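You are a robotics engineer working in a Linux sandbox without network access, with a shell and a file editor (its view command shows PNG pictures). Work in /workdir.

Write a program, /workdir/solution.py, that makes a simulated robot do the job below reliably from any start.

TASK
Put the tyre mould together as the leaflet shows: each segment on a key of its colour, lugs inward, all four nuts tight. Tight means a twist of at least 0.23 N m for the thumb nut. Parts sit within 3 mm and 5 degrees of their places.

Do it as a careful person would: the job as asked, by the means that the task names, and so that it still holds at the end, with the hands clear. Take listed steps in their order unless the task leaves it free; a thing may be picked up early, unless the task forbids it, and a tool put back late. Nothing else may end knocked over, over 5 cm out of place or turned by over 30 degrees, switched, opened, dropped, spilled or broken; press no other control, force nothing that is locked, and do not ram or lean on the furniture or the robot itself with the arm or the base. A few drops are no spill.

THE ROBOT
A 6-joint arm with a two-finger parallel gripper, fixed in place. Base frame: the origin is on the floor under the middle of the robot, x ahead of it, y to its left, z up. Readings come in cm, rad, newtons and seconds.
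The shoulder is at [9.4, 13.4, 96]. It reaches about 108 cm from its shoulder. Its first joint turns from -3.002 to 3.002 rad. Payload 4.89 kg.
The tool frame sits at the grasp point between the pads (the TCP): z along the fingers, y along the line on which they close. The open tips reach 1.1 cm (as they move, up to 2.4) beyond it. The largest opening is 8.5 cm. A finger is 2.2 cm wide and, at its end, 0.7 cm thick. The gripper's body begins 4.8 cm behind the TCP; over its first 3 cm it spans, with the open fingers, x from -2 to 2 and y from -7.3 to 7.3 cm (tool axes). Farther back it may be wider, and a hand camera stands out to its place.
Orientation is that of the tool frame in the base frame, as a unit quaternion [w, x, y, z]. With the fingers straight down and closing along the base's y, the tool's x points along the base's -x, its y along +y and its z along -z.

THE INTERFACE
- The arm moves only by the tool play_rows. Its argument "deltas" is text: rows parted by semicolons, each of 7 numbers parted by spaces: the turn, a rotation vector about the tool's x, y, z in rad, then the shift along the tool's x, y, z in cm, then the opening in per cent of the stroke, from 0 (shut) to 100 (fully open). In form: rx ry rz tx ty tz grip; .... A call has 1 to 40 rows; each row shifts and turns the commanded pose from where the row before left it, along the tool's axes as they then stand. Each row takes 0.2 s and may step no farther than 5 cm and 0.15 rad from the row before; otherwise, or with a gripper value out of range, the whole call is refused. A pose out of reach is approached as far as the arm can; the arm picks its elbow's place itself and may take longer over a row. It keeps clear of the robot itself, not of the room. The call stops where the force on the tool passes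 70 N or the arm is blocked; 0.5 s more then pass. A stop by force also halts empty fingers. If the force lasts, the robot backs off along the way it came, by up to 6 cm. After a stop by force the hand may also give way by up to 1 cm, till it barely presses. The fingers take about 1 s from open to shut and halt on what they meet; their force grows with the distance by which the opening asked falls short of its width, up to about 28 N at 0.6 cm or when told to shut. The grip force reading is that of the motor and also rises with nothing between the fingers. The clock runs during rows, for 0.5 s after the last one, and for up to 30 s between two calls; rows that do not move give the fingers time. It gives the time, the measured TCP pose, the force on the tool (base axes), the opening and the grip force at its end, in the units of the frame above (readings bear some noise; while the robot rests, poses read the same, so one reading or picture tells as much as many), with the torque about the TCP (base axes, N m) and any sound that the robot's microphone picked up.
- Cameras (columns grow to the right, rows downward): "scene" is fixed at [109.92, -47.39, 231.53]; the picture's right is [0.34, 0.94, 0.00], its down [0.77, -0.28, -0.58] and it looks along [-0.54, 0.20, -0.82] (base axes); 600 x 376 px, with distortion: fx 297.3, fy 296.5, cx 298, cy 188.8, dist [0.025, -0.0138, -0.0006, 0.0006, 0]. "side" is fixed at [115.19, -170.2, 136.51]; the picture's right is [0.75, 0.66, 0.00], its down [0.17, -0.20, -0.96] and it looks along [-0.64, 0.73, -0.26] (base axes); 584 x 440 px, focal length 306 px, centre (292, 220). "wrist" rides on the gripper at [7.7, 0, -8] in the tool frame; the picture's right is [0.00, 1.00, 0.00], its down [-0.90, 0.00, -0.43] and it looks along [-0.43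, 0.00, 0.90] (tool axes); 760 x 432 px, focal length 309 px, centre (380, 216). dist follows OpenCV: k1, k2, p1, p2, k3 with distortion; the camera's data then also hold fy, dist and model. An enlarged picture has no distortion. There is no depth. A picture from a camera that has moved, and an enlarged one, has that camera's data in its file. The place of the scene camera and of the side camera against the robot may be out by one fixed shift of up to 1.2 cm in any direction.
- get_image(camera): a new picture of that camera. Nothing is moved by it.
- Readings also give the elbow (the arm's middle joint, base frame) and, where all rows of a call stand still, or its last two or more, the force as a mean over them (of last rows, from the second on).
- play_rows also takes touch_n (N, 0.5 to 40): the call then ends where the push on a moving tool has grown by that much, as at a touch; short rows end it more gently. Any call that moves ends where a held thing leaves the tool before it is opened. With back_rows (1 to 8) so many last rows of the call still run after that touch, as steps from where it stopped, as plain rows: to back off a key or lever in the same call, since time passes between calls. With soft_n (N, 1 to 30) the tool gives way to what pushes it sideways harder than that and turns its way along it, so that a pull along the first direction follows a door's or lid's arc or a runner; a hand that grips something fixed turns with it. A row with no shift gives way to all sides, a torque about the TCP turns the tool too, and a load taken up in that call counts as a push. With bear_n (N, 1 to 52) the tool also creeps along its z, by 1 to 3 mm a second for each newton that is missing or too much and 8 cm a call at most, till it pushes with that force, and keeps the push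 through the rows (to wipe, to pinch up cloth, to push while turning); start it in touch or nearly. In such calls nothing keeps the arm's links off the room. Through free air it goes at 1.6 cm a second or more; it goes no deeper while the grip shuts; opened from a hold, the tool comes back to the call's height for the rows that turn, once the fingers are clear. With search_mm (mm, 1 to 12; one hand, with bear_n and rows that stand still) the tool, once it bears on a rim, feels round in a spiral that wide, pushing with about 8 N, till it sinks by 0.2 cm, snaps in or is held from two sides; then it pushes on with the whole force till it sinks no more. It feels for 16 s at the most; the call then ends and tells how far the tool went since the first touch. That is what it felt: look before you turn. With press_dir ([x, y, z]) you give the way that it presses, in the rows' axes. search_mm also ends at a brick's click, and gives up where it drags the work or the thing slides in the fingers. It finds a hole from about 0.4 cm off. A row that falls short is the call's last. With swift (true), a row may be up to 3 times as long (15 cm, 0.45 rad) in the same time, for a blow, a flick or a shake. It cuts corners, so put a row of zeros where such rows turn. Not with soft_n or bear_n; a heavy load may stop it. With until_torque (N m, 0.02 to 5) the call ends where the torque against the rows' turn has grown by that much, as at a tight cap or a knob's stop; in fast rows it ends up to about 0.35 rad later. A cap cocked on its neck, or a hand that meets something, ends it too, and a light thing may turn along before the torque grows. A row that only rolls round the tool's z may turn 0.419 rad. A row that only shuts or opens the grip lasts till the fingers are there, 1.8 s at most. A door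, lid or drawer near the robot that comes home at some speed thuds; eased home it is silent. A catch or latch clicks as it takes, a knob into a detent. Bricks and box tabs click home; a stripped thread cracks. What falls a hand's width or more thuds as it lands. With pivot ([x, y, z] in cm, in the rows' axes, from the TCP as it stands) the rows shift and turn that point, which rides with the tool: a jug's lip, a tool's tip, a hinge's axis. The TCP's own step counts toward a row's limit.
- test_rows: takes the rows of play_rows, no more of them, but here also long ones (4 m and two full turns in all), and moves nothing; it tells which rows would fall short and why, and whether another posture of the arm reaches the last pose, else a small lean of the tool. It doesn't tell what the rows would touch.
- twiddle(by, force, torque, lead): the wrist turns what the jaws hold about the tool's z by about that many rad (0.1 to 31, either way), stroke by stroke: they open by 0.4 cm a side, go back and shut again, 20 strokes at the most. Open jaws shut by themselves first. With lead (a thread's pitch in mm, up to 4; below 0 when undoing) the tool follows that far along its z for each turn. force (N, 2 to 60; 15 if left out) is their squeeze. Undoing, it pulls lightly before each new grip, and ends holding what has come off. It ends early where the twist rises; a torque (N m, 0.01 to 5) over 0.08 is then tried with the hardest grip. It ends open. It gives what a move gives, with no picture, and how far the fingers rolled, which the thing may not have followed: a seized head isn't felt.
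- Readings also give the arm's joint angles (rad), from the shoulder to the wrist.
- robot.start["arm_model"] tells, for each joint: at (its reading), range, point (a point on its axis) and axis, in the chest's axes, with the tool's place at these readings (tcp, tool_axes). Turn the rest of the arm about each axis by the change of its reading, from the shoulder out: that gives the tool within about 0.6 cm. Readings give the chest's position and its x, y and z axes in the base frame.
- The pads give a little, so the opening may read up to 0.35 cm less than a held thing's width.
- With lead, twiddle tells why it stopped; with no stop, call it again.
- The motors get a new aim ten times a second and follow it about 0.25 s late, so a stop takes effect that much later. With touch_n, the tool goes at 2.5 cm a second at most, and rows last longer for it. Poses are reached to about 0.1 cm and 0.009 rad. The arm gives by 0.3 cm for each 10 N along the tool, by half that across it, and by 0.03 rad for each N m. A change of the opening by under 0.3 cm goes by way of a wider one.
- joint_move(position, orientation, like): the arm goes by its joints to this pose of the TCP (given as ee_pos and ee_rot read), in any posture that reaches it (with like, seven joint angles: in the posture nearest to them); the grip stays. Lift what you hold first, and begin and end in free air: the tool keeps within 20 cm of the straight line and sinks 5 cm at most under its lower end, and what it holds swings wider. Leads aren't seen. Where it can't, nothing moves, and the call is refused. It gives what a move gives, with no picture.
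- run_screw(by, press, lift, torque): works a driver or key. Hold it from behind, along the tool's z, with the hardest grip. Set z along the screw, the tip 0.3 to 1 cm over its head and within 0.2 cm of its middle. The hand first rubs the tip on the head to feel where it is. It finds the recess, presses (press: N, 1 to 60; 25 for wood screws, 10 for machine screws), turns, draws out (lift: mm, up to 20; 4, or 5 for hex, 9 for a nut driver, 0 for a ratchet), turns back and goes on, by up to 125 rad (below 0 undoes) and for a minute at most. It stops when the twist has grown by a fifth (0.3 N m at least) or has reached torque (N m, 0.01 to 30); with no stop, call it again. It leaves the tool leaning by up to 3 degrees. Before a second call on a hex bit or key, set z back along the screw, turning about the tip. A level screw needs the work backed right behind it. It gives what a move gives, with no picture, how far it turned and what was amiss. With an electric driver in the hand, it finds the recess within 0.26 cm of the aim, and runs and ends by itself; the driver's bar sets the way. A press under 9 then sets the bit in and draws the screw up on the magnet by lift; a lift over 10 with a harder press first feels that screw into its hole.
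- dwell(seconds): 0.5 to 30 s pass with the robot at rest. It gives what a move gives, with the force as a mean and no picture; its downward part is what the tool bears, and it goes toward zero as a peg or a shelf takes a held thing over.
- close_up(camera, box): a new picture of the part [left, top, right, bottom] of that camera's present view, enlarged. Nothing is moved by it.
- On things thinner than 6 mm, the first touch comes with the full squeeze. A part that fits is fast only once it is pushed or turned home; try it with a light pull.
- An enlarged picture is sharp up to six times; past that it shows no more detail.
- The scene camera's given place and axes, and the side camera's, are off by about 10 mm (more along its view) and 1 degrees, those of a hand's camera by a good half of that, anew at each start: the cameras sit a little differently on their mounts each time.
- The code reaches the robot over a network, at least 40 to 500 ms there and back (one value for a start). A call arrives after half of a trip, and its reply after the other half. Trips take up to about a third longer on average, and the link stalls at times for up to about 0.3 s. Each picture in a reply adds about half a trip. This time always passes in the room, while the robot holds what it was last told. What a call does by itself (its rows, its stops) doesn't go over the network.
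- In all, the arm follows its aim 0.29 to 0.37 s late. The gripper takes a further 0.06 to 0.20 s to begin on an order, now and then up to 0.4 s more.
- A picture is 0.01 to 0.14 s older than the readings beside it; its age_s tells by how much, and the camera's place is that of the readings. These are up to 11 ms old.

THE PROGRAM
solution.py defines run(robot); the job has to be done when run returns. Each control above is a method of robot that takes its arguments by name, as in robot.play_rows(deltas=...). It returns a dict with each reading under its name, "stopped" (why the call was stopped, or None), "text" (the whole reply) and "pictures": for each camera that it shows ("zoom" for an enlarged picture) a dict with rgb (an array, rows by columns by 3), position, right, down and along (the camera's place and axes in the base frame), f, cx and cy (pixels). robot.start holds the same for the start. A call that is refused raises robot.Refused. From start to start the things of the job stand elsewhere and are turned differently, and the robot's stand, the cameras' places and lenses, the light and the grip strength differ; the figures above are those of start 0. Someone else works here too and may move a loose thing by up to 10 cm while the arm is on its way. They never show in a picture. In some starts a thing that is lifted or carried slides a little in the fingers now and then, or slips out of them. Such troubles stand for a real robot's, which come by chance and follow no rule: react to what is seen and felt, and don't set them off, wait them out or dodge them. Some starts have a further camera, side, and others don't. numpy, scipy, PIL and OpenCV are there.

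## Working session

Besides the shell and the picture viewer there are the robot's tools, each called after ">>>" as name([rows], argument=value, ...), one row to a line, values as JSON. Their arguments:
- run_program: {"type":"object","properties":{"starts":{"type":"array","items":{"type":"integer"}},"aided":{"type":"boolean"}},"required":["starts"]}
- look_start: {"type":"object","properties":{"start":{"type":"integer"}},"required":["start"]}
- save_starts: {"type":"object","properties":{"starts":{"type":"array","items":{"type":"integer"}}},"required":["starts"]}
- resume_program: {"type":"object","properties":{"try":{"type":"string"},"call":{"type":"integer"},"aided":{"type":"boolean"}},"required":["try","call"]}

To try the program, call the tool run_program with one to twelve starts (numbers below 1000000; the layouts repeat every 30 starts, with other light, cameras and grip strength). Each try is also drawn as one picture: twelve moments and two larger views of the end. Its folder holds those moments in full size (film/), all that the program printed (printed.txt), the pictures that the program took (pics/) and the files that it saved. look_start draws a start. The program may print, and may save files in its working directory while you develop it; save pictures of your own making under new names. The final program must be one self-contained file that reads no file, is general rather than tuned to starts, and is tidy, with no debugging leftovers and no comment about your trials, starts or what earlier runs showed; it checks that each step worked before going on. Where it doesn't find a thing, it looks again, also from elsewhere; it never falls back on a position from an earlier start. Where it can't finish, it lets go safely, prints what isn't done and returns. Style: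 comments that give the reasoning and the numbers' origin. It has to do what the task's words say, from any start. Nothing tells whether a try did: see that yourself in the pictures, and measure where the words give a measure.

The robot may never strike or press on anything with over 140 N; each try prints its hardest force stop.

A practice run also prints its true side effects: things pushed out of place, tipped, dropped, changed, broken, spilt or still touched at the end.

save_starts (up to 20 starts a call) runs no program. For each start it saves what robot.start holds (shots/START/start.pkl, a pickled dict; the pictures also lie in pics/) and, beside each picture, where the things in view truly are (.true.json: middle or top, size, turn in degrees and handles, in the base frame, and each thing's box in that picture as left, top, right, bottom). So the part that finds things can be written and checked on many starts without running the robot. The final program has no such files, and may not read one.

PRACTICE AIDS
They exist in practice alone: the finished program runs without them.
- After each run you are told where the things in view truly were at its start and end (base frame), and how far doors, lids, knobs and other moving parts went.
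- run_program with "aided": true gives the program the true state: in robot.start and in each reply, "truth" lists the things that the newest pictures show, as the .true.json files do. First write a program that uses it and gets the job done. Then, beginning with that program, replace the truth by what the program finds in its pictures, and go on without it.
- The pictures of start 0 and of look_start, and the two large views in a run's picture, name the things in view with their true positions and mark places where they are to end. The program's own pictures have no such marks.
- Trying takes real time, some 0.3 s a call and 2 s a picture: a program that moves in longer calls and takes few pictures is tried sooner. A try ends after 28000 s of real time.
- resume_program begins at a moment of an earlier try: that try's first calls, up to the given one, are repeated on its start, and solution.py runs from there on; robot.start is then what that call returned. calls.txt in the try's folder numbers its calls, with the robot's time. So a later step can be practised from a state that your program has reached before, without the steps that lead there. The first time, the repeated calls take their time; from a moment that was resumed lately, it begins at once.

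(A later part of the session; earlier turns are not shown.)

View /workdir/my/a.png

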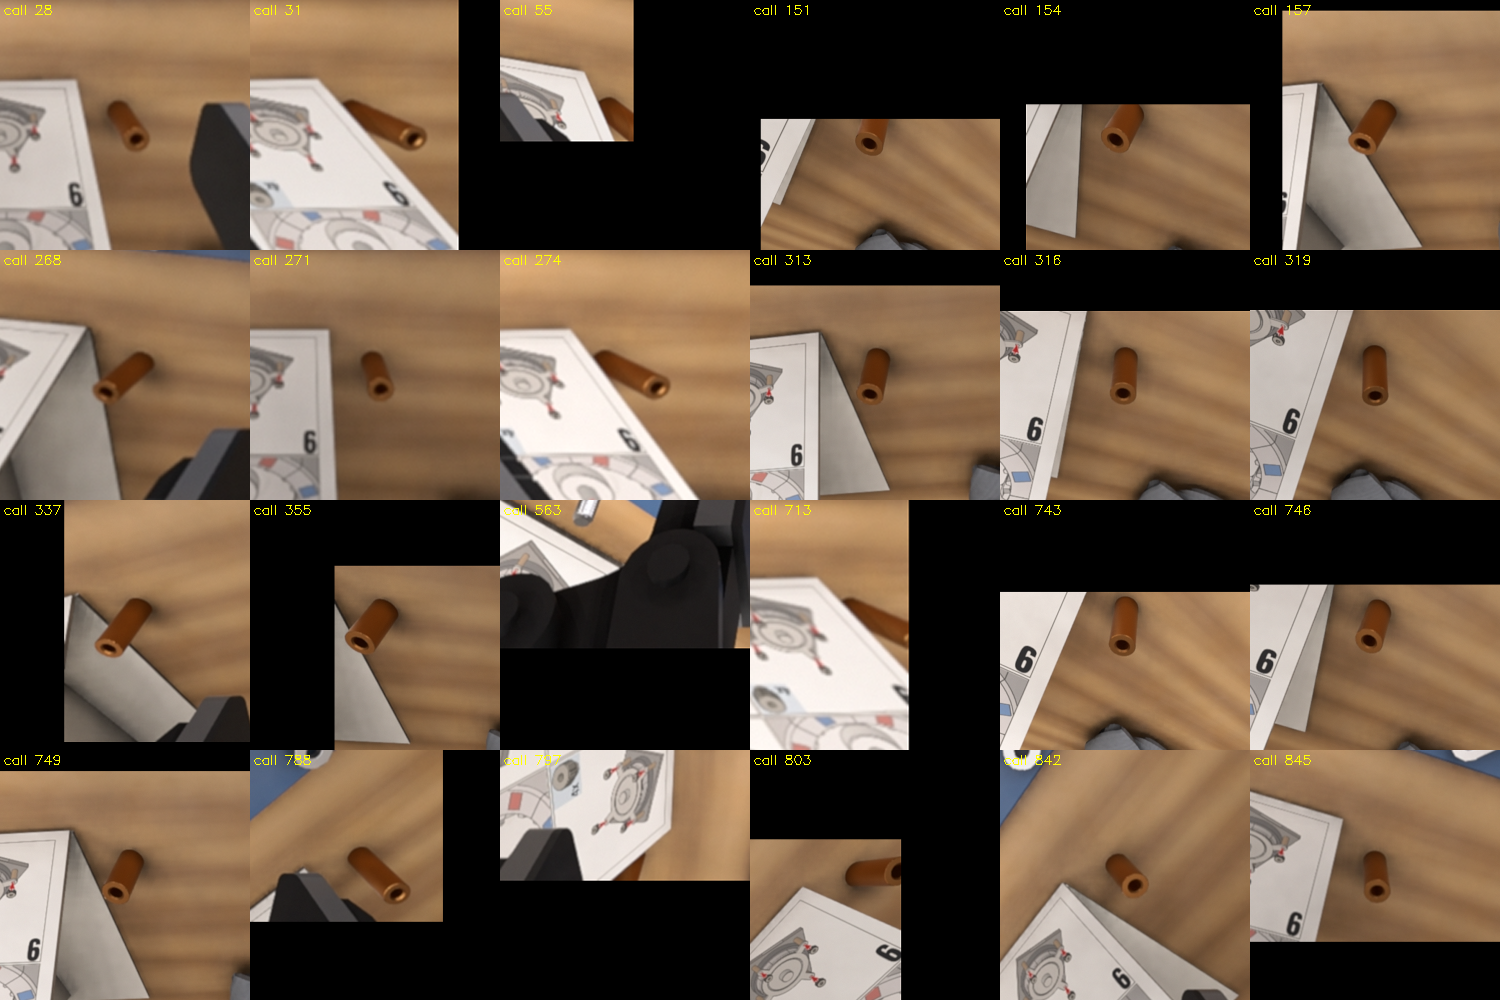

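View /workdir/my/b.png

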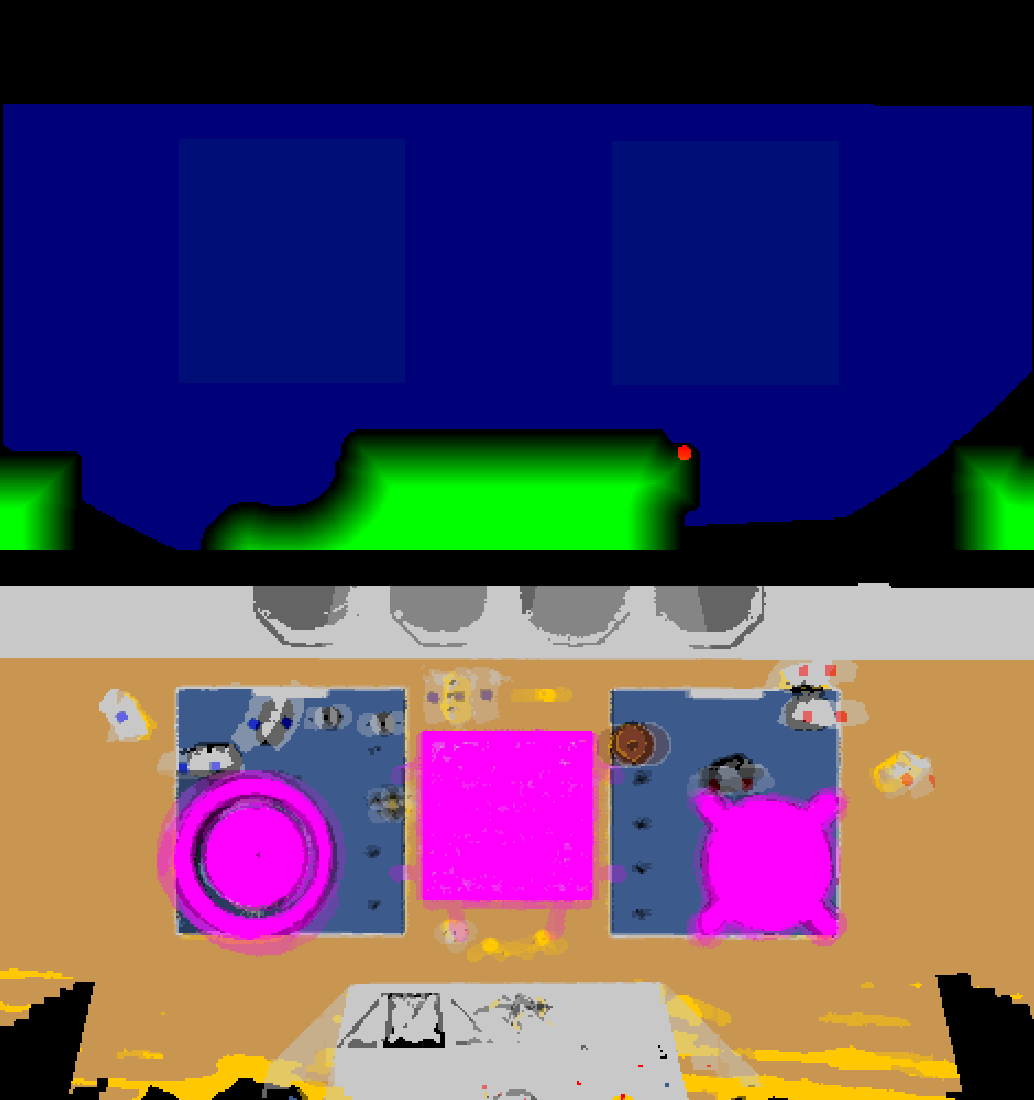

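```bash
cd /workdir && cat src/g_grasp.py && sed -n 1,330p src/i_job.py
```

```text
# ----------------------------------------------------------------------------------------
# Choosing grasps
# ----------------------------------------------------------------------------------------
@lru_cache(None)
def hand_points(width, opening):
    """Points (tool frame) round all that the hand sweeps while it shuts from 'opening' to 'width'."""
    def box(xs, ys, z):
        return np.array([(x, side * y, z) for x in xs for y in ys for side in (-1, 1)])

    points = []
    for up in np.append(np.arange(0, 2.2, 0.35), np.arange(2.6, 9.5, 0.6)):
        half_width, outer = finger_size(up, opening)
        inner = width / 2 + 0.15 if up < 6 else 0
        ys = np.linspace(inner, opening / 2 + outer, 7)
        points.append(box(np.linspace(-half_width, half_width, 7 if up == 0 else 3), ys, fingertip(width) - up))
    circle = heading(np.linspace(0, 2 * np.pi, 30))
    points += [4.6 * circle - back * Z for back in np.arange(8, 24, 1.5)]
    # The camera, with 1 cm to spare because its real place differs from the stated one.
    points += [CAMERA[:3, 3] + 2.6 * (np.cos(a) * circle + np.sin(a) * Z) for a in np.linspace(-1.2, 1.5, 7)]
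    return np.vstack(points)


class Grasp:
    """A hold on a part: the pads close along 'across' on a point, with the tips 'depth' past it."""

    def __init__(self, point, along, across, width, depth, cost=0.0, final=True):
        R = np.stack([np.cross(across, along), across, along], 1)
        self.tool = pose(point + (depth - fingertip(width)) * along, R)
        self.width, self.cost, self.final = width, cost, final


def grasps_from_above(radius, angles, height, width, leans=(0, -0.15, 0.15, -0.3, 0.3)):
    """Holds with the tips down to 'height' and the pads closing along a radius of the part's axis."""
    return [Grasp(radius * heading(angle) + (height + 1.1 * abs(np.tan(lean))) * Z,
                  rot(lean * heading(angle)) @ -Z, side * heading(angle), width, 0, 6 * abs(lean) + 3 * abs(angle))
            for angle in np.array(angles, float) for lean in leans for side in (-1, 1)]


def slanted_grasps(point, width, exact, slants=(25, 35, 45, 55, 65, 80, 90, 100), depths=(-0.1, 0.25, 0.7)):
    """Holds that slant between a part's axis and its side, to take it lying and set it down upright.

    Those from the side or beyond only serve to get it out of a corner."""
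    return [Grasp(np.array(point, float), rot(way * np.radians(slant) * Y) @ -Z, side * Y, width, depth, 3 - depth,
                  exact and slant < 70)
            for slant in slants for way in (-1, 1) for side in (-1, 1) for depth in depths]


def segment_grasps():
    holds = []
    for height, cost in ((2.1, 0), (2.5, 1.5), (2.9, 5)):
        for grasp in grasps_from_above(7.35, (0, -0.1, 0.1, -0.17, 0.17), height, 2.9):
            grasp.tool, grasp.cost = shifted(grasp.tool, -FINE.middle), grasp.cost + cost
            holds.append(grasp)
    # A lying segment has one curved face on the bench; it is held by its outer corners.
    return holds + slanted_grasps((0.6, 0, 0), 6.7, False)


GRASPS = {LOWER: grasps_from_above(0, [0], -0.1, 4.8),
          UPPER: grasps_from_above(0, np.arange(12) * np.pi / 12, -0.45, 4.0),
          CORE: grasps_from_above(0, [0], -0.5, 5.4) + slanted_grasps((0, 0, 0), 5.4, False),
          RING: grasps_from_above(9.44, [0], -0.9, 1.2, [0]),
          COARSE: segment_grasps(),
          FINE: segment_grasps(),
          BUSH: grasps_from_above(0, [0], 0.5, 1.8) + slanted_grasps((0, 0, 0.8), 1.8, True),
          NUT: grasps_from_above(0, [0], -0.2, 2.8, [0]) + slanted_grasps((0, 0, 0.4), 2.8, True)
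          # Upside down, the corner of a leaning fingertip goes down beside the head, to 0.2 cm over the bench.
          + slanted_grasps((0, 0, -0.45), 2.8, False, (115, 125, 135, 145), [0.65])
          + slanted_grasps((0, 0, 0.4), 2.8, False, [180], [0.25])}


def equivalents(solid, T, count=24):
    """The poses that a part's symmetry makes the same as T."""
    if not solid.round:
        return [T]
    flips = [np.eye(3), rot(np.pi * X)] if solid in (BUSH, CORE) else [np.eye(3)]
    # Counting turns from the horizontal makes sure that a lying part gets a level grip.
    level = azimuth(T[2, :2]) if np.sin(tilt(T)) > 0.05 else 0.0
    return [T @ pose(R=rot((level + angle) * Z) @ flip) for angle in np.arange(count) * 2 * np.pi / count for flip in flips]


class Relief:
    """Heights of everything on the bench, seen from above: the hand comes down on it from there."""
    STEP, SIZE = 0.15, 1000
    # What it costs to come within 0, 0.15, 0.45, 0.9 and 1.8 cm of something.
    MARGINS = ((0, 40), (1, 8), (3, 3), (6, 1), (12, 0.3))

    def __init__(self, centre, heights):
        self.corner, self.heights = centre[:2] - self.STEP * self.SIZE / 2, heights
        self.centre = centre

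    def cells(self, points):
        index = np.clip(((points[..., :2] - self.corner) / self.STEP + 0.5).astype(int), 0, self.SIZE - 1)
        return index[..., 1], index[..., 0]

    def with_things(self, things):
        heights = self.heights.copy()
        for thing in things:
            points = apply(thing.T, thing.solid.shell)
            np.maximum.at(heights, self.cells(points), points[:, 2].astype(np.float32))
        return Relief(self.centre, cv2.morphologyEx(heights, cv2.MORPH_CLOSE, np.ones((3, 3))))

    @cached_property
    def widened(self):
        return [cv2.dilate(self.heights, cv2.getStructuringElement(cv2.MORPH_ELLIPSE, (2 * margin + 1,) * 2))
                for margin, _ in self.MARGINS]

    def under(self, points, margin=0):
        """The points put on the relief; 'margin' picks one of the MARGINS."""
        return points * (1, 1, 0) + self.widened[margin][self.cells(points)][..., None] * Z

    def resting(self, cloud, spots):
        """Where a cloud's origin comes to rest when it is let down over each spot."""
        return spots * (1, 1, 0) + (self.heights[self.cells(spots[:, None] + cloud)] - cloud[:, 2]).max(1)[:, None] * Z

    def crowding(self, points):
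        """A cost that grows as points come near anything; over 40 they run into it."""
        cells = self.cells(points)
        depths = [(heights[cells] - points[:, 2]).max() + 0.1 for heights in self.widened]
        return sum(cost * np.clip(depth / 0.3, 0, 1) for depth, (_, cost) in zip(depths, self.MARGINS)) + 5 * max(depths[0], 0)


# ----------------------------------------------------------------------------------------
# Handling parts
# ----------------------------------------------------------------------------------------
STUD_TOP = 7.0  # over the bed
PEG_TOP, PART_TOP = 2.1, 5.2  # over the bench: a board's pegs, and a segment that stands on a board
BLOCKED = 40  # a plan that costs more than this runs into something
RELEASE = 0.7  # how much wider the fingers open to let go
Plan = namedtuple("Plan", "cost thing grasp part opening goal")
NO_PLAN = Plan(np.inf, *[None] * 5)


def cheapest(plans):
    return min(plans, key=lambda plan: plan.cost, default=NO_PLAN)


def way_out(tool):
    """The direction nearest to upward in which the pads slide along what is between them."""
    return unit(Z - tool[2, 1] * tool[:3, 1])


class Hand:
    """Picks parts up, carries them and puts them down."""

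    def __init__(self, robot):
        self.robot, self.arm = robot, Arm(robot)
        self.eyes = Eyes(robot, self.arm)
        self.held = None  # the part in the hand, with its pose in the tool's frame
        self.origin = None  # where it was picked up
        self.strength = 1.0  # N, of the last grip
        self.ring_spot = None  # where the ring lay at first: the nearest place with room for it
        self.failed_grasps = []

    def hand_cost(self, relief, tool, width, opening):
        if tool[2, 2] > -0.3 or not (self.arm.reaches(tool) and self.arm.reaches(shifted(tool, 12 * Z))):
            return np.inf
        posture = self.arm.posture(tool)
        # The wrist's housings have a radius of 6 cm and must pass over the parts.
        if posture.lowest < self.eyes.bench + 13:
            return np.inf
        lean = max(np.arccos(-tool[2, 2].clip(-1, 1)) - np.pi / 4, 0)
        return relief.crowding(apply(tool, hand_points(width, opening))) + 0.15 * abs(posture.last) + 6 * lean

    def pick_options(self, relief, thing, grasp):
        for part in equivalents(thing.solid, thing.T):
            tool = part @ grasp.tool
            failures = sum(norm(tool[:3, 3] - T[:3, 3]) < 1.5 and abs(tool[:3, 1] @ T[:3, 1]) > 0.9
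                           and tool[:3, 2] @ T[:3, 2] > 0.98 for T in self.failed_grasps)
            for spare, extra in ((1.5, 0), (0.7, 2.5)):
                opening = min(grasp.width + spare, STROKE)
                cost = grasp.cost + extra + min(7 * failures, 21) + self.hand_cost(relief, tool, grasp.width, opening)
                yield Plan(cost, thing, grasp, part, opening, None)

    def plan(self, thing, goals, final):
        """The grasp that leaves the hand most room, both where the part lies and at one of the goals."""
        relief, best = self.eyes.relief(without=thing), NO_PLAN
        for grasp in GRASPS[thing.solid]:
            if final and not grasp.final or grasp.cost > best.cost:
                continue
            pick = cheapest(self.pick_options(relief, thing, grasp))
            if pick.cost >= min(best.cost, 2 * BLOCKED):
                continue
            turned_to = self.arm.lean_and_yaw(pick.part @ grasp.tool)[3]
            for goal in goals:
                tool = goal @ grasp.tool
                cost = pick.cost + self.hand_cost(relief, tool, grasp.width, grasp.width + RELEASE)
                if cost < best.cost:
                    cost += 0.15 * abs(self.arm.lean_and_yaw(tool)[3] - turned_to) + 0.03 * norm(goal[:3, 3] - thing.position)
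                    best = cheapest([best, pick._replace(cost=cost, goal=goal)])
        return best

    def check(self, stopped):
        if stopped and self.held and "left the tool" in stopped:
            # The hand has gone on for about half a second since the part fell.
            name, where, self.held = self.held.solid.name, apply(self.arm.pose, self.held.position), None
            back = (self.origin - where) * (1, 1, 0)
            raise Trouble("the %s slipped out" % name, where + unit(back) * min(norm(back), 7))
        if stopped:
            raise Trouble(stopped, self.arm.pose[:3, 3])

    def headroom(self):
        """For each point of the held part, the room to leave under it: it may sag by 1 cm and tip by 0.15 rad."""
        return 2.0 + 0.15 * norm(self.held.cloud)

    def crossing(self, relief, route, low=False):
        """A route from here, raised until the hand and what it holds pass clear over the relief.

        It also clears a part that someone has moved into the way; a low one only just clears the boards' pegs."""
        points = hand_points(0, np.ceil(max(self.arm.gap, self.arm.reading["finger_gap"])))
        room = np.ones(len(points))
        if self.held:
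            points, room = np.vstack([points, self.held.cloud]), np.append(room, self.headroom())
        margin, unmapped, room = (2, PEG_TOP, 0.6) if low else (4, PART_TOP, room)
        level = -np.inf
        for T in [self.arm.aim] + self.arm.path(route, 0.8 if low else 1.5):
            there = apply(T, points)
            floor = np.maximum(relief.under(there, margin)[:, 2], self.eyes.bench + unmapped)
            level = max(level, T[2, 3] + (floor + room - there[:, 2]).max())
        return [raised(T, level) for T in (self.arm.aim, *route)]

    def carry(self, *goals):
        """Parts go at 15 cm/s: the ring hangs from one side, with little grip to spare for jolts."""
        pace = 0.63 if self.held else 1.0
        self.check(self.arm.move(*goals, step=4.8 * pace, turn=0.145 * pace, eased=bool(self.held)))

    def travel(self, goal):
        """Up, across and down, high enough to miss a part that someone has moved into the way."""
        for route in self.arm.routes(goal):
            goals = self.crossing(self.eyes.relief(), route) + [goal]
            if self.arm.can_follow(goals):
                return self.carry(*goals)
            log("    route not followable", len(route))  #dbg
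        raise Trouble("the arm finds no way there")

    def feel_to(self, goal, force):
        """Moves to a pose unless something pushes back. Returns by how much the hand fell short."""
        way = unit(goal[:3, 3] - self.arm.aim[:3, 3])
        stopped = self.arm.move(goal, step=0.5, touch_n=force)
        short = goal[:3, 3] - self.arm.pose[:3, 3]
        log("    feel: short %.2f" % (short @ way), short, "F", self.arm.reading["wrist_force"], "touch" if stopped else "")  #dbg
        if stopped and "as was asked" not in stopped:
            self.check(stopped)
        return short @ way if stopped else 0.0

    def rise(self, by, way=Z):
        self.carry(shifted(self.arm.aim, by * way))

    def inspect(self, thing):
        """Measures a loose part from close by, and strikes it off if it isn't there."""
        view = self.eyes.look(thing.position, 1.25 * thing.solid.radius + 1)
        T, score = measure([view], thing.solid, thing.T, (0.5, 0.5, 0.05, 0.005, 0.005, 0.2), (0.7, 0.7, 0.3, 0.15, 0.15, 0.3))
        judged = judge([view], thing.solid, T, 0.05)
        log("    inspect: moved", T[:3, 3] - thing.position, "tilt %.1f score %.2f judged %.2f" % (np.degrees(tilt(T)), score, judged))  #dbg
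        if score < 0.28 or judged < 0.22:
            self.eyes.loose.remove(thing)
            self.eyes.ghosts.append(thing)
            raise Trouble("the %s is not where it was" % thing.solid.name, thing.position)
        thing.T = T

    def pick_up(self, plan):
        thing, grasp = plan.thing, plan.grasp
        log("  pick: cost %.1f opening %.1f" % (plan.cost, plan.opening), thing.position, "lean %.0f" % np.degrees(np.arccos(-(plan.part @ grasp.tool)[2, 2])), "t", self.arm.reading["t"])  #dbg
        self.arm.gap = plan.opening
        spin, up = inv(thing.T) @ plan.part, way_out(plan.part @ grasp.tool)
        # From 7 cm back along the fingers the part is in the middle of the picture.
        tool = plan.part @ grasp.tool
        self.failed_grasps.append(tool)
        self.travel(shifted(tool, 4 * Z - 3 * tool[:3, 2]))
        self.inspect(thing)
        tool = thing.T @ spin @ grasp.tool
        self.check(self.arm.settle(shifted(tool, 2.5 * up), up))
        if self.feel_to(tool, 6) > 0.35:
            raise Trouble("the fingers met something", thing.position)
        if thing.solid is RING:
            # Its weight levers on the pads with 42 N cm, so a weak grip needs all 2 cm of its wall. The tips feel for
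            # the board and go up by what can be spared, which lets the ring go lower over the segments.
            touched = self.feel_to(shifted(tool, -0.85 * up), 3)
            spare = np.clip(2.0 - 42 / self.strength, 0.05, 0.3)
            self.check(self.arm.move(shifted(self.arm.aim, (spare if touched else spare + 0.25) * up)))
            log("    ring: touched %.2f deeper %.2f" % (touched, (tool - self.arm.pose)[2, 3]), self.arm.reading["wrist_force"])  #dbg
        in_hand = inv(self.arm.pose) @ thing.T @ spin
        gap = self.arm.grip(0)
        log("    grip: gap %.2f for %.2f" % (gap, grasp.width), "F", self.arm.reading["wrist_force"], "in hand", in_hand[:3, 3])  #dbg
        if not -0.5 < gap - grasp.width < 0.3:
            self.arm.grip(plan.opening)
            raise Trouble("the fingers did not close on the %s" % thing.solid.name, thing.position)
        self.eyes.loose.remove(thing)
        self.origin, self.strength = thing.position, self.arm.reading["gripper_force"]
        if thing.solid is RING and self.ring_spot is None:
            self.ring_spot = thing.position - RING.middle
        # Shutting the fingers has drawn the part to the middle between them, and square to the pads.
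        ideal = inv(grasp.tool)
        self.held = Thing(thing.solid, shifted(ideal, (in_hand[:3, 3] - ideal[:3, 3]) * [1, 0, 1]))
        self.check(self.arm.move(shifted(self.arm.aim, 1.5 * Z), step=0.7))
        self.failed_grasps.pop()
        if self.eyes.from_edge(self.origin) < SAFE_INSIDE - 2:
            self.bring_inward()

    def bring_inward(self):
        """Takes a part away from the bench's edge before it goes any higher, by the way that best trades height for distance."""
        relief, start, inward = self.eyes.relief(), self.arm.aim, azimuth(self.eyes.frame[:3, 0])
        shifts = [length * heading(np.array(inward + turn)) for length in (2, 4, 6, 8, 10) for turn in (0, -0.5, 0.5, -1, 1)]
        routes = [self.crossing(relief, [shifted(start, shift)], low=True) for shift in shifts]
        costs = [route[0][2, 3] - 0.6 * self.eyes.from_edge(self.origin + shift) + 0.05 * norm(shift)
                 for shift, route in zip(shifts, routes)]
        route = routes[np.argmin(costs)]
        log("    inward from %.1f to %.1f up %.1f" % (self.eyes.from_edge(self.origin), self.eyes.from_edge(self.origin + shifts[np.argmin(costs)]), route[0][2, 3] - start[2, 3]))  #dbg
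        if self.arm.can_follow(route):
            self.carry(*route)

    def check_hold(self):
        """Measures how the part sits in the fingers; it may have slid."""
        solid, tool = self.held.solid, self.arm.pose
        expected = tool @ self.held.T
        view = self.eyes.look(expected[:3, 3], 1.1 * solid.radius + 0.6)
        turn = 0.005 if solid in (LOWER, CORE, BUSH, NUT) else 0.05
        T, score = measure([view], solid, expected, (0.15, 0.1, 0.05, turn, turn, turn), (0.5, 0.2, 0.5, 0.1, 0.2, 0.1), tool[:3, :3])
        change = inv(tool) @ T @ inv(self.held.T)
        log("    hold: moved", (inv(tool) @ T)[:3, 3] - self.held.position, "turned", np.degrees(rotvec(change[:3, :3])), "score %.2f" % score, "gap", self.arm.reading["finger_gap"])  #dbg
        # A fit far from what was expected may be a chance likeness, so it has to show more of the part's edges.
        far = norm(T[:3, 3] - expected[:3, 3]) > 0.4 or norm(rotvec(change[:3, :3])) > 0.1
        if score < (0.42 if far else 0.22):
            raise Trouble("the %s has slid in the fingers" % solid.name, tool[:3, 3])
        self.held.T = inv(tool) @ T

    def let_go(self):
        self.held = None
        self.arm.grip(self.arm.reading["finger_gap"] + RELEASE)

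    def resting_poses(self, thing, rotations):
        back = thing.solid is RING and self.ring_spot is not None and (self.held or self.eyes.over_bed(thing))
        return [pose(spot - (thing.solid.cloud @ R[2]).min() * Z, R)
                for spot in ([self.ring_spot] if back else self.eyes.free_spots(thing)) for R in rotations]

    def put_down(self, goal, doubt=0.0):
        """Sets the held part on the bench by touch; it may hang higher or lower than thought by 'doubt'."""
        solid, tool = self.held.solid, goal @ inv(self.held.T)
        self.travel(shifted(tool, (2.5 + doubt) * Z))
        self.feel_to(shifted(tool, (-0.8 - doubt) * Z), 4)
        thing = Thing(solid, shifted(goal, (self.arm.pose @ self.held.T - goal)[:3, 3] * [1, 1, 0]))
        self.let_go()
        self.eyes.loose.append(thing)
        self.rise(5, way_out(tool))

    def fit_for_righting(self, thing, goals):
        """Of some poses on its side, those where a hand that leans by 45 degrees gets at a part best."""
        relief = self.eyes.relief(without=thing)
        grasps = [grasp for grasp in GRASPS[thing.solid] if np.isclose(grasp.tool[2, 2], -np.sqrt(0.5))][::3]
        costs = [cheapest(option for grasp in grasps for option in self.pick_options(relief, Thing(thing.solid, T), grasp)).cost
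                 for T in goals]
        return [T for T, cost in zip(goals, costs) if cost < min(costs) + 1]

    def set_aside(self, thing):
        """Moves a part to a free spot: upright, or else on its side or its head, from where further holds can right it."""
        for up in (Z, X, -X, -Z):
            goals = self.resting_poses(thing, [rot(angle * Z) @ resting_on(up) for angle in ANY_HEADING[::2]])
            plan = self.plan(thing, goals if up[2] else self.fit_for_righting(thing, goals), False)
            log("  aside:", thing.solid.name, up, "cost %.1f" % plan.cost)  #dbg
            if plan.cost < BLOCKED:
                self.pick_up(plan)
                self.travel(shifted(plan.goal @ plan.grasp.tool, 5 * Z))
                self.check_hold()
                self.put_down(plan.goal)
                return True
        return False

    def empty(self):
        """Puts down whatever is in the fingers, and takes the hand up out of the way."""
        if self.held and self.arm.reading["finger_gap"] > 0.5:
            thing = Thing(self.held.solid, self.arm.pose @ self.held.T)
            relief = self.eyes.relief()
            width = round(self.arm.reading["finger_gap"], 1)
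            goals = self.resting_poses(thing, [rot(angle * Z) @ thing.T[:3, :3] for angle in ANY_HEADING[::3]])
            goal = min(goals, key=lambda T: self.hand_cost(relief, T @ inv(self.held.T), width, width + RELEASE))
            self.put_down(goal, 3.0)
            return goal[:3, 3]
        if self.held:
            self.let_go()
        self.rise(max(self.eyes.bed.position[2] + STUD_TOP + 6 - self.arm.aim[2, 3], 0))
        return None


# ----------------------------------------------------------------------------------------
# The job
# ----------------------------------------------------------------------------------------
def seat(angle, radius, height):
    """A part's place in the bed's frame, whose origin is the middle of its top face."""
    return pose(radius * heading(np.array(angle)) + height * Z, rot(angle * Z))


# The ring is let go on top of the segments, because a finger is inside it. Its free side begins to fall first, so that
# starts higher, by 0.043 rad, and the held side starts 0.15 cm outward, clear of the segments' chamfer.
RING_RELEASE = pose((0.15, 0, 4.65), rot(0.043 * Y))
# The leaflet's steps: the part, its places, the height at which its underside meets what guides it, and the pose,
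# against its place, in which the hand lets go of it: of a nut where the thread begins.
Step = namedtuple("Step", "solid places entry release", defaults=[pose()])
STEPS = (Step(LOWER, [seat(0, 0, 1.1)], 4.0),
         Step(COARSE, [seat(a, 7.55, 2.2) for a in QUARTERS], 0.7),
         Step(FINE, [seat(a + np.pi / 4, 7.55, 2.2) for a in QUARTERS], 4.4),
         Step(CORE, [seat(0, 0, 3.3)], 4.0),
         Step(RING, [seat(0, 0, 1.2)], 5.1, RING_RELEASE),
         Step(BUSH, [seat(a + np.pi / 4, 11.4, 2.2) for a in QUARTERS], STUD_TOP),
         Step(UPPER, [seat(0, 0, 5.7)], STUD_TOP),
         Step(NUT, [seat(a + np.pi / 4, 11.4, 6.0) for a in QUARTERS], STUD_TOP, pose(0.8 * Z)))
# Poses against its place from which a part is looked for: a nut may not be run down yet, and the ring may hang on
# the segments, level, or cocked with one side on the bed.
GUESSES = {NUT: [pose(), pose(0.6 * Z)],
           RING: [pose(lift * Z) for lift in np.arange(0, 4.5, 0.7)]
           + [pose(11 * angle * Z, rot(angle * axis)) for angle in (0.11, 0.19) for axis in unit(KEYS * (1, 1, 0))]}
PITCH = 1.25  # mm, of the studs' M8 thread
NUT_FLAT, NUT_OPENING = np.pi / 6, 4.1  # a nut's head has twelve sides and is 2.8 cm wide
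# N m. The first is just over the 0.23 asked for, and has to be felt. The second is a margin: a weak grip slips before it.
TIGHT, FIRM = 0.24, 0.35
SEGMENTS = (COARSE, FINE)


class Job(Hand):
    def __init__(self, robot):
        super().__init__(robot)
        # The nuts are run down crosswise from 0.6 cm up, and then all tried again, as one may ease another.
        self.to_tighten = [(STEPS[-1].places[k], lift) for lift in (0.6, 0) for k in (0, 2, 1, 3)]

    def open_places(self, step):
        return [place for place in step.places if not any(
            solid is step.solid and norm(place[:3, 3] - taken[:3, 3]) < 1 for solid, taken in self.eyes.fitted)]

    def open_step(self):
        return next((step for step in STEPS if self.open_places(step)), None)

    def insert(self, step, place):
        """Takes the held part down onto its pin, key or stud. 'place' is where to let go, in the bed's frame."""
        solid = step.solid
        underside = place[2, 3] - solid.middle[2]

        def tool(lift, outward=0.0):
            return shifted(self.eyes.bed.T @ place @ pose(outward * X), lift * Z) @ inv(self.held.T)

        # A segment comes down 0.35 cm too far out, where its wedge leaves 0.15 cm to each neighbour.
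        outward = 0.35 if solid in SEGMENTS else 0.0
        # A coarse segment that is put back has fine neighbours to pass.
        entry = STEPS[2].entry if solid is COARSE and len(self.open_places(STEPS[2])) < 4 else step.entry
        self.travel(tool(STUD_TOP + self.headroom().max() - 1 - underside, outward))
        for attempt in range(6):
            self.check_hold()
            aside = 0.17 * heading(np.array(attempt * np.pi / 2)) * (attempt > 1)
            self.check(self.arm.settle(shifted(tool(entry + 0.4 - underside, outward), aside)))
            short = self.feel_to(shifted(tool(-0.2, outward), aside), 8 + 2 * attempt)
            # With the ring, the inner fingertip may meet the segments first.
            if short < (0.7 if solid is RING else 0.45):
```

```bash
cd /workdir && sed -n 330,570p src/i_job.py && sed -n 1,110p src/e_view.py
```

```text
            if short < (0.7 if solid is RING else 0.45):
                break
            self.check(self.arm.move(tool(entry + 1.3 - underside, outward), step=1.0))
        else:
            raise Trouble("the %s did not go home" % solid.name, self.eyes.bed.position)
        if outward:
            self.rise(0.15)
            self.feel_to(shifted(self.arm.aim, tool(0, -0.1)[:3, 3] - tool(0, outward)[:3, 3]), 6)

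    def sighting(self, views, solid, place):
        """The part that the pictures show at or near a place, or None, and whether it sits there as it should."""
        goal = self.eyes.bed.T @ place
        tight = (0.15, 0.05, 0.03, 0.01, 0.01, 0.01) if solid in SEGMENTS else (0.04, 0.04, 0.2, 0.01, 0.01, 0.01)
        T, score = max((measure(views, solid, goal @ guess, tight, (0.4, 0.4, 0.5, 0.1, 0.1, 0.1), goal[:3, :3])
                        for guess in GUESSES.get(solid, [pose()])), key=lambda pair: pair[1])
        thing, error = Thing(solid, T, judge(views, solid, T, may_hide=True)), inv(goal) @ T
        log("    sighting:", solid.name, "off", error[:3, 3], "turned", np.degrees(rotvec(error[:3, :3])), "score %.2f judged %.2f" % (score, thing.score))  #dbg
        if score < 0.3 or thing.score < 0.2:
            return None, False
        # The task allows 0.3 cm and 5 degrees; a nut stands higher until it is run down.
        angle = tilt(error) if solid.round else norm(rotvec(error[:3, :3]))
        return thing, norm(error[:2, 3]) < 0.3 and error[2, 3] < (1.1 if solid is NUT else 0.3) and angle < 0.08

    def look_at_mould(self):
        views = self.eyes.look_round(self.eyes.bed.position + 2 * Z)
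        self.eyes.follow_bed(views)
        return [view.claim(self.eyes.mould) for view in views]

    def upright_hand(self, tip, gap, yaw):
        """Fingers down with their tips at a point, turned whichever way round suits the wrist better."""
        return min((pose(tip + fingertip(gap) * Z, hand(yaw + turn)) for turn in (0, np.pi)),
                   key=lambda T: abs(self.arm.posture(T).last))

    def between_studs(self, angle, leeway):
        """The nearest heading from the bed's middle that is within 'leeway' of a red key's."""
        off = wrap(angle - azimuth(self.eyes.bed.T[:3, 0]), np.pi / 2)
        return angle - off + np.clip(off, -leeway, leeway)

    def press_ring(self, ring):
        """Presses the ring's high side with the shut fingers, whose flank passes 0.2 cm outside the segments."""
        bed, angle = self.eyes.bed.position, self.between_studs(azimuth(-ring.T[:3, 2]), 0.45)
        tool = self.upright_hand(bed + 10.1 * heading(angle), 0, angle)
        middle, slope = ring.position[2] + 1.2 - bed[2], 9.6 * tilt(ring.T)
        self.arm.grip(0)
        self.travel(shifted(tool, (middle + slope + 4) * Z))
        self.check(self.arm.settle(shifted(tool, (middle + slope + 1.5) * Z)))
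        self.feel_to(shifted(tool, max(middle - slope - 0.7, 2.1) * Z), 18)

    def unwedge_ring(self, ring):
        """Pinches the ring's low side to the segment behind it and lifts both by 2 cm, which lets the high side fall."""
        bed, angle = self.eyes.bed.position, self.between_studs(azimuth(ring.T[:3, 2]), 0.2)
        # From the lugs to the ring's outside is 4.3 cm; the inner finger passes the core and stays over the lower plate.
        tips = max(ring.position[2] - bed[2] - 10 * tilt(ring.T) - 0.4, 1.2)
        tool = self.upright_hand(bed + 8.15 * heading(angle) + tips * Z, 4.3, angle + np.pi / 2)
        self.arm.gap = 5.6
        self.travel(shifted(tool, 5 * Z))
        self.check(self.arm.settle(shifted(tool, 3.5 * Z)))
        if self.feel_to(tool, 6) < 0.5:
            self.arm.grip(0)
            self.check(self.arm.move(shifted(tool, 2 * Z), step=0.2))
            self.feel_to(shifted(tool, -0.3 * Z), 10)
            # The pinch has drawn the segment outward.
            self.rise(0.15)
            self.feel_to(shifted(self.arm.aim, -0.4 * heading(angle)), 6)
            self.arm.grip(5.2)

    def seat_ring(self, place):
        """The ring slides home by itself unless it cocks. Past 6.5 degrees it wedges, and pressing would only add to that."""
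        for _ in range(8):
            self.arm.gap = STROKE
            ring, sits = self.sighting(self.look_at_mould(), RING, place)
            if sits or not ring:
                return sits
            (self.unwedge_ring if tilt(ring.T) > 0.115 else self.press_ring)(ring)
            self.rise(8)
        return False

    def review(self, step):
        """After a mishap at the bed: which parts are in their places? Until the ring is on, a segment may be knocked off."""
        eyes, views = self.eyes, self.look_at_mould()
        steps = [other for other in STEPS if other is step or other.solid in (*SEGMENTS, RING)]
        unsure = [(other.solid, place) for other in steps for place in self.open_places(other)]
        if self.open_places(STEPS[4]):
            unsure = [pair for pair in eyes.fitted if pair[0] in SEGMENTS] + unsure
            eyes.fitted = [pair for pair in eyes.fitted if pair[0] not in SEGMENTS]
        for solid, place in unsure:
            thing, sits = self.sighting(views, solid, place) if eyes.missing(solid) else (None, False)
            if thing and solid is RING:
                # The ring can only go home round a full circle of segments; otherwise it has to come off again.
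                sits = self.open_step() is STEPS[4] and (sits or self.seat_ring(place))
                thing = None if sits else self.sighting(self.look_at_mould(), RING, place)[0]
            if sits:
                eyes.fitted.append((solid, place))
            elif thing and (thing.score > 0.3 or solid is RING):
                eyes.loose.append(thing)

    def install(self, step, plan):
        solid, place = step.solid, inv(self.eyes.bed.T) @ plan.goal
        self.pick_up(plan)
        self.insert(step, place)
        self.let_go()
        self.rise(7, way_out(self.arm.aim))
        place = place @ inv(step.release)
        if solid is RING:
            sits = self.seat_ring(place)
        else:
            view = self.eyes.look(apply(self.eyes.bed.T, place[:3, 3]), 1.2 * solid.radius + 1)
            sits = self.sighting([view.claim(self.eyes.mould)], solid, place)[1]
        if not sits:
            raise Trouble("the %s is not in its place" % solid.name, self.eyes.bed.position)
        self.eyes.fitted.append((solid, place))

    def advance(self, step):
        """Fits one part, or else moves a part so that this becomes possible."""
        solid, bed, loose = step.solid, self.eyes.bed.T, self.eyes.loose
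        # What has fallen on the bed goes first, and before all the ring, which covers the rest.
        strays = list(filter(self.eyes.over_bed, loose))
        if any(self.set_aside(thing) for thing in strays if thing.solid is RING):
            raise Trouble("the closing ring lay across the mould", bed[:3, 3])
        things = [thing for thing in strays or loose if thing.solid is solid]
        if not things and not strays:
            raise Trouble("no %s was found" % solid.name)
        places = [bed @ place for place in self.open_places(step)]
        goals = [T @ step.release for place in places for T in equivalents(solid, place) if T[2, 2] > 0]
        if solid is UPPER:
            goals = [places[0] @ pose(R=rot(a * Z)) for a in QUARTERS]
        plans = [plan for plan in (self.plan(thing, goals, True) for thing in things) if plan.cost < BLOCKED]
        if plans:
            # Parts at the edge go last, when their way inward is freer.
            self.install(step, min(plans, key=lambda plan: plan.cost - 0.4 * self.eyes.from_edge(plan.thing.position)))
            return
        things = things or strays
        gaps = {other: min(norm(other.cloud - thing.position).min() - thing.solid.radius for thing in things)
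                for other in loose if other not in things}
        neighbours = sorted((other for other in gaps if gaps[other] < 5), key=gaps.get)
        if not any(map(self.set_aside, things + neighbours)):
            # It may have been mistaken for something else, so it has to be found anew.
            loose.remove(things[0])
            self.eyes.ghosts.append(things[0])
            raise Trouble("the hand finds no way to the %s" % things[0].solid.name, things[0].position)

    def wring(self, torque):
        """Grips the nut under the hand and turns it slowly, by up to two flats. True if the twist grew by 'torque'."""
        # Going back by whole flats makes room in the wrist and keeps the pads square on the nut.
        flats = np.round(self.arm.posture(self.arm.aim).last / NUT_FLAT) + 1
        self.check(self.arm.move(self.arm.aim @ pose(R=rot(-flats * NUT_FLAT * Z))))
        self.arm.grip(0)
        stopped = self.arm.move(self.arm.aim @ pose(R=rot(2 * NUT_FLAT * Z)), turn=0.03, until_torque=torque)
        log("    wring %.2f: last %.2f" % (torque, self.arm.reading["joint angles"][-1]), "back", flats, "gap", self.arm.reading["finger_gap"], "grip", self.arm.reading["gripper_force"], "F", self.arm.reading["wrist_force"], self.arm.reading["ft_torque"], (stopped or "")[:40])  #dbg
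        self.arm.grip(NUT_OPENING)
        return "torque grew" in (stopped or "")

    def run_down(self):
        """Spins the nut under the hand down its stud. True once it stands up to the twist asked for."""
        # A call turns it by about 17 rad, or 0.34 cm, so five are more than the thread is long.
        for _ in range(5):
            if self.wring(TIGHT):
                return True
            self.arm.reading = self.robot.twiddle(by=31, force=15, torque=TIGHT / 2, lead=PITCH)
            self.arm.aim = self.arm.pose
            log("    twiddle:", {k: v for k, v in self.arm.reading.items() if k not in ("text", "pictures", "truth", "joint angles", "elbow", "chest position", "chest axes")})  #dbg
        return self.wring(TIGHT)

    def tighten(self, place, lift):
        """Turns a nut until the wrist feels the torque, and sees that it has come down on the plate."""
        tools = [T @ GRASPS[NUT][0].tool for T in equivalents(NUT, self.eyes.bed.T @ shifted(place, lift * Z))]
        tool = min(tools, key=lambda T: abs(self.arm.posture(T).last))
        self.arm.gap = NUT_OPENING
        self.travel(shifted(tool, 4 * Z))
        self.check(self.arm.settle(shifted(tool, 2 * Z)))
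        tight = self.feel_to(tool, 6) < 0.35 and self.run_down()
        if tight:
            self.wring(FIRM)
        self.rise(7)
        goal = apply(self.eyes.bed.T, place[:3, 3])
        nut, sits = self.sighting([self.eyes.look(goal, 3).claim(self.eyes.mould)], NUT, place)
        # A nut that has jammed where the thread begins stands 0.8 cm high.
        if not (tight and sits and nut.position[2] < goal[2] + 0.5):
            self.eyes.fitted = [(solid, T) for solid, T in self.eyes.fitted if solid is not NUT or norm((T - place)[:3, 3]) > 1]
            raise Trouble("a nut did not come tight", goal)

    def recover(self, where):
        """Frees the hand, and finds out where everything is now."""
        spot, step = self.empty(), self.open_step()
        self.arm.gap = STROKE
        if step and where is not None and norm((where - self.eyes.bed.position)[:2]) < 20:
            self.review(step)
            if self.eyes.complete() and spot is None and norm((where - self.eyes.bed.position)[:2]) < 1:
                return
        self.eyes.search(where if spot is None else spot, self.open_step() and self.open_step().solid)

    def begin(self):
        self.eyes.calibrate(self.eyes.find_bed())
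        views = self.eyes.survey()
        self.eyes.map_bench(views)
        self.eyes.search(views=views)

    def work(self):
        """Takes step after step, until all is done, a part stays lost, or 15 attempts in a row have brought it no nearer."""
        trouble, best, in_vain = None, 0, 0
        while in_vain < 15 and self.eyes.fruitless < 2 and (self.open_step() or self.to_tighten):
            try:
                if self.eyes.allowed is None:
                    self.begin()
                elif trouble:
                    self.recover(getattr(trouble, "where", None))
                trouble = None
                checkpoint(self)  #dbg
                if self.open_step():
                    log(self.open_step().solid.name)  #dbg
                    self.advance(self.open_step())
                elif self.to_tighten:
                    # A nut that gives trouble waits at the end of the line.
                    self.to_tighten.append(self.to_tighten.pop(0))
                    self.tighten(*self.to_tighten[-1])
                    self.to_tighten.pop()
            except (Trouble, self.robot.Refused) as error:
                trouble = error
                print("Trouble:", trouble)
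                log("  TROUBLE", trouble, self.arm.pose[:3, 3])  #dbg
                checkpoint(self)  #dbg
            progress = len(self.eyes.fitted) - len(self.to_tighten) + 8
            best, in_vain = max(best, progress), 0 if progress > best else in_vain + 1

    def finish(self):
        """Leaves the hand empty, open and well over the work, and tells how far the job has come."""
        for _ in range(3 if self.eyes.allowed is not None else 0):
            try:
                self.empty()
                self.arm.grip(STROKE)
                self.rise(max(self.eyes.bench + 25 - self.arm.aim[2, 3], 0))
                break
            except (Trouble, self.robot.Refused) as trouble:
                print("Trouble:", trouble)
        undone = ["%d x %s" % (len(self.open_places(step)), step.solid.name) for step in STEPS if self.open_places(step)]
        if undone or self.to_tighten:
            print("Not done:", ", ".join(undone + ["tightening the nuts"]))
        else:
            print("The mould is together, and all four nuts are tight.")


# ----------------------------------------------------------------------------------------
# Pictures
# ----------------------------------------------------------------------------------------
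# The hand camera's stated place on the tool; how far it really is off is calibrated.
CAMERA = pose((7.7, 0, -8), np.array([(0, 1, 0), (-0.903, 0, -0.4296), (-0.4296, 0, 0.903)]).T)
WIDTH, HEIGHT, FOCAL = 760, 432, 309.3


def finger_size(up, gap):
    """Half the width, and the thickness, of a finger with its links, so far up from its tip."""
    # It is 0.8 cm thick at its tip and 1.35 cm behind that; its knuckle stands out by 3.1 cm.
    return np.interp(up, (3.5, 4.5), (1.1, 2.0)), np.interp(up, (0.5, 0.7, 5.0, 9.0), (0.8, 1.35, 3.2, 7.3 - gap / 2))


def finger_clearance(points, gap):
    """Rough distance of points (tool frame) from the fingers and their links; below 0 is inside."""
    x, out = np.abs(points[..., 0]), np.abs(points[..., 1]) - gap / 2
    up = fingertip(gap) - points[..., 2]
    half_width, thick = finger_size(up, gap)
    inner = np.interp(up, (4.5, 4.8 + fingertip(gap)), (0.0, -gap / 2 - 1))
    return np.max([x - half_width, out - thick, inner - out, -up], 0)


def chroma(rgb):
    """Log ratios red/green and green/blue, and log brightness: light and colour cast only shift these."""
    logs = np.log(rgb + 10)
    return np.stack([logs[..., 0] - logs[..., 1], logs[..., 1] - logs[..., 2], logs.mean(-1)], -1)


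class View:
    """A picture from the hand camera."""
    OFFSETS = np.arange(-7, 8, dtype=np.float32)

    def __init__(self, picture, gap, mount, grey):
        self.source = picture, gap, mount, grey  # a twentieth of the memory that the view comes to need
        self.rgb = np.asarray(picture["rgb"], np.float32)
        self.focal, self.centre = picture["f"], np.array([picture["cx"], picture["cy"]])
        axes = np.stack([picture["right"], picture["down"], picture["along"]], 1)
        self.stated = pose(picture["position"], Rotation.from_matrix(axes).as_matrix())
        self.tool = self.stated @ inv(CAMERA)
        self.gap, self.grey, self.levels = gap, grey, {}
        # Depth of the things already known. It takes the points behind it; with no margin, all in its outline.
        self.known, self.margin = np.full((HEIGHT, WIDTH), 1e3, np.float32), -0.8
        self.set_mount(mount)

    def set_mount(self, mount):
        self.camera = self.stated @ mount
        self.eye, self.to_camera = self.camera[:3, 3], inv(self.camera)

    @cached_property
    def gripper(self):
        """Depth of the gripper on a coarse grid, to tell which points it hides."""
        v, u = np.mgrid[4:HEIGHT:8, 4:WIDTH:8]
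        rays = np.dstack([(np.dstack([u, v]) - self.centre) / self.focal, np.ones(u.shape)])
        depths = np.arange(3.0, 17.0, 0.35)
        hit = finger_clearance(apply(inv(self.tool) @ self.camera, rays[:, :, None] * depths[:, None]), self.gap) < 0.1
        return ndimage.minimum_filter(np.where(hit.any(2), depths[hit.argmax(2)], np.inf), 3)

    def project(self, points):
        local = apply(self.to_camera, points)
        depth = np.maximum(local[..., 2], 1e-3)
        return local[..., :2] * (self.focal / depth)[..., None] + self.centre, depth

    def shows(self, uv, depth):
        u, v = uv[..., 0], uv[..., 1]
        framed = (u > 3) & (u < WIDTH - 3) & (v > 3) & (v < HEIGHT - 3)
        return framed & (depth < self.gripper[(v * framed).astype(int) // 8, (u * framed).astype(int) // 8])

    def pixels(self, points):
        """Rows and columns of points, whether the picture shows them, and whether a known thing has taken them."""
        uv, depth = self.project(points)
        seen = self.shows(uv, depth)
        v, u = (uv[..., 1] * seen).astype(int), (uv[..., 0] * seen).astype(int)
        return v, u, seen, self.known[v, u] < depth + self.margin

    def claim(self, things):
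        """Marks things in the picture, so that their edges and colours speak for nothing else."""
        for thing in things:
            uv, depth = self.project(thing.cloud)
            layer = np.full_like(self.known, 1e3)
            for k in np.argsort(-depth):
                if depth[k] > 3 and np.abs(uv[k] - (WIDTH / 2, HEIGHT / 2)).max() < WIDTH:
                    cv2.circle(layer, uv[k].astype(int), int(thing.solid.spacing * self.focal / depth[k]) + 1, depth[k], -1)
            self.known = np.minimum(self.known, layer)
        return self

    def colours_at(self, points):
        v, u, seen, taken = self.pixels(points)
        return np.where(taken, TAKEN, self.colours[v, u]), seen

    @cached_property
    def colours(self):
        """Each pixel's colour class. The limits lie between the materials' values against the bed's grey."""
        a, b, light = np.moveaxis(chroma(cv2.GaussianBlur(self.rgb, (0, 0), 0.7)) - self.grey, -1, 0)
        return np.select([(a > 0.33) & (b < 0.22), (b < -0.38) & (light > -0.55), (b > 0.2) & (b - 1.5 * a > 0.2),
                          (b > 0.44) & (a > 0.22) | (light < -0.55) & (b > 0.1), light < -0.6,
                          (a > 0.11) & (b > 0.21), (a < -0.14) & (b < -0.13) & (light < 0.2)],
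                         [RED, BLUE, BRASS, COPPER, BLACK, WOOD, BOARD], GREY).astype(np.uint8)

    @cached_property
    def field(self):
        """For each of 8 directions, how near each pixel is to an edge across that direction (0 to 1)."""
        gx, gy = self.gradients(int(self.focal > 1.2 * FOCAL))
        xx, xy, yy = (gx * gx).sum(2), (gx * gy).sum(2), (gy * gy).sum(2)
        layers = []
        for c, s, _ in heading(np.arange(8) * np.pi / 8).astype(np.float32):
            power = c * c * xx + 2 * c * s * xy + s * s * yy
            strength = power / (3 + power) * (power / (xx + yy + 1e-6)) ** 6
```

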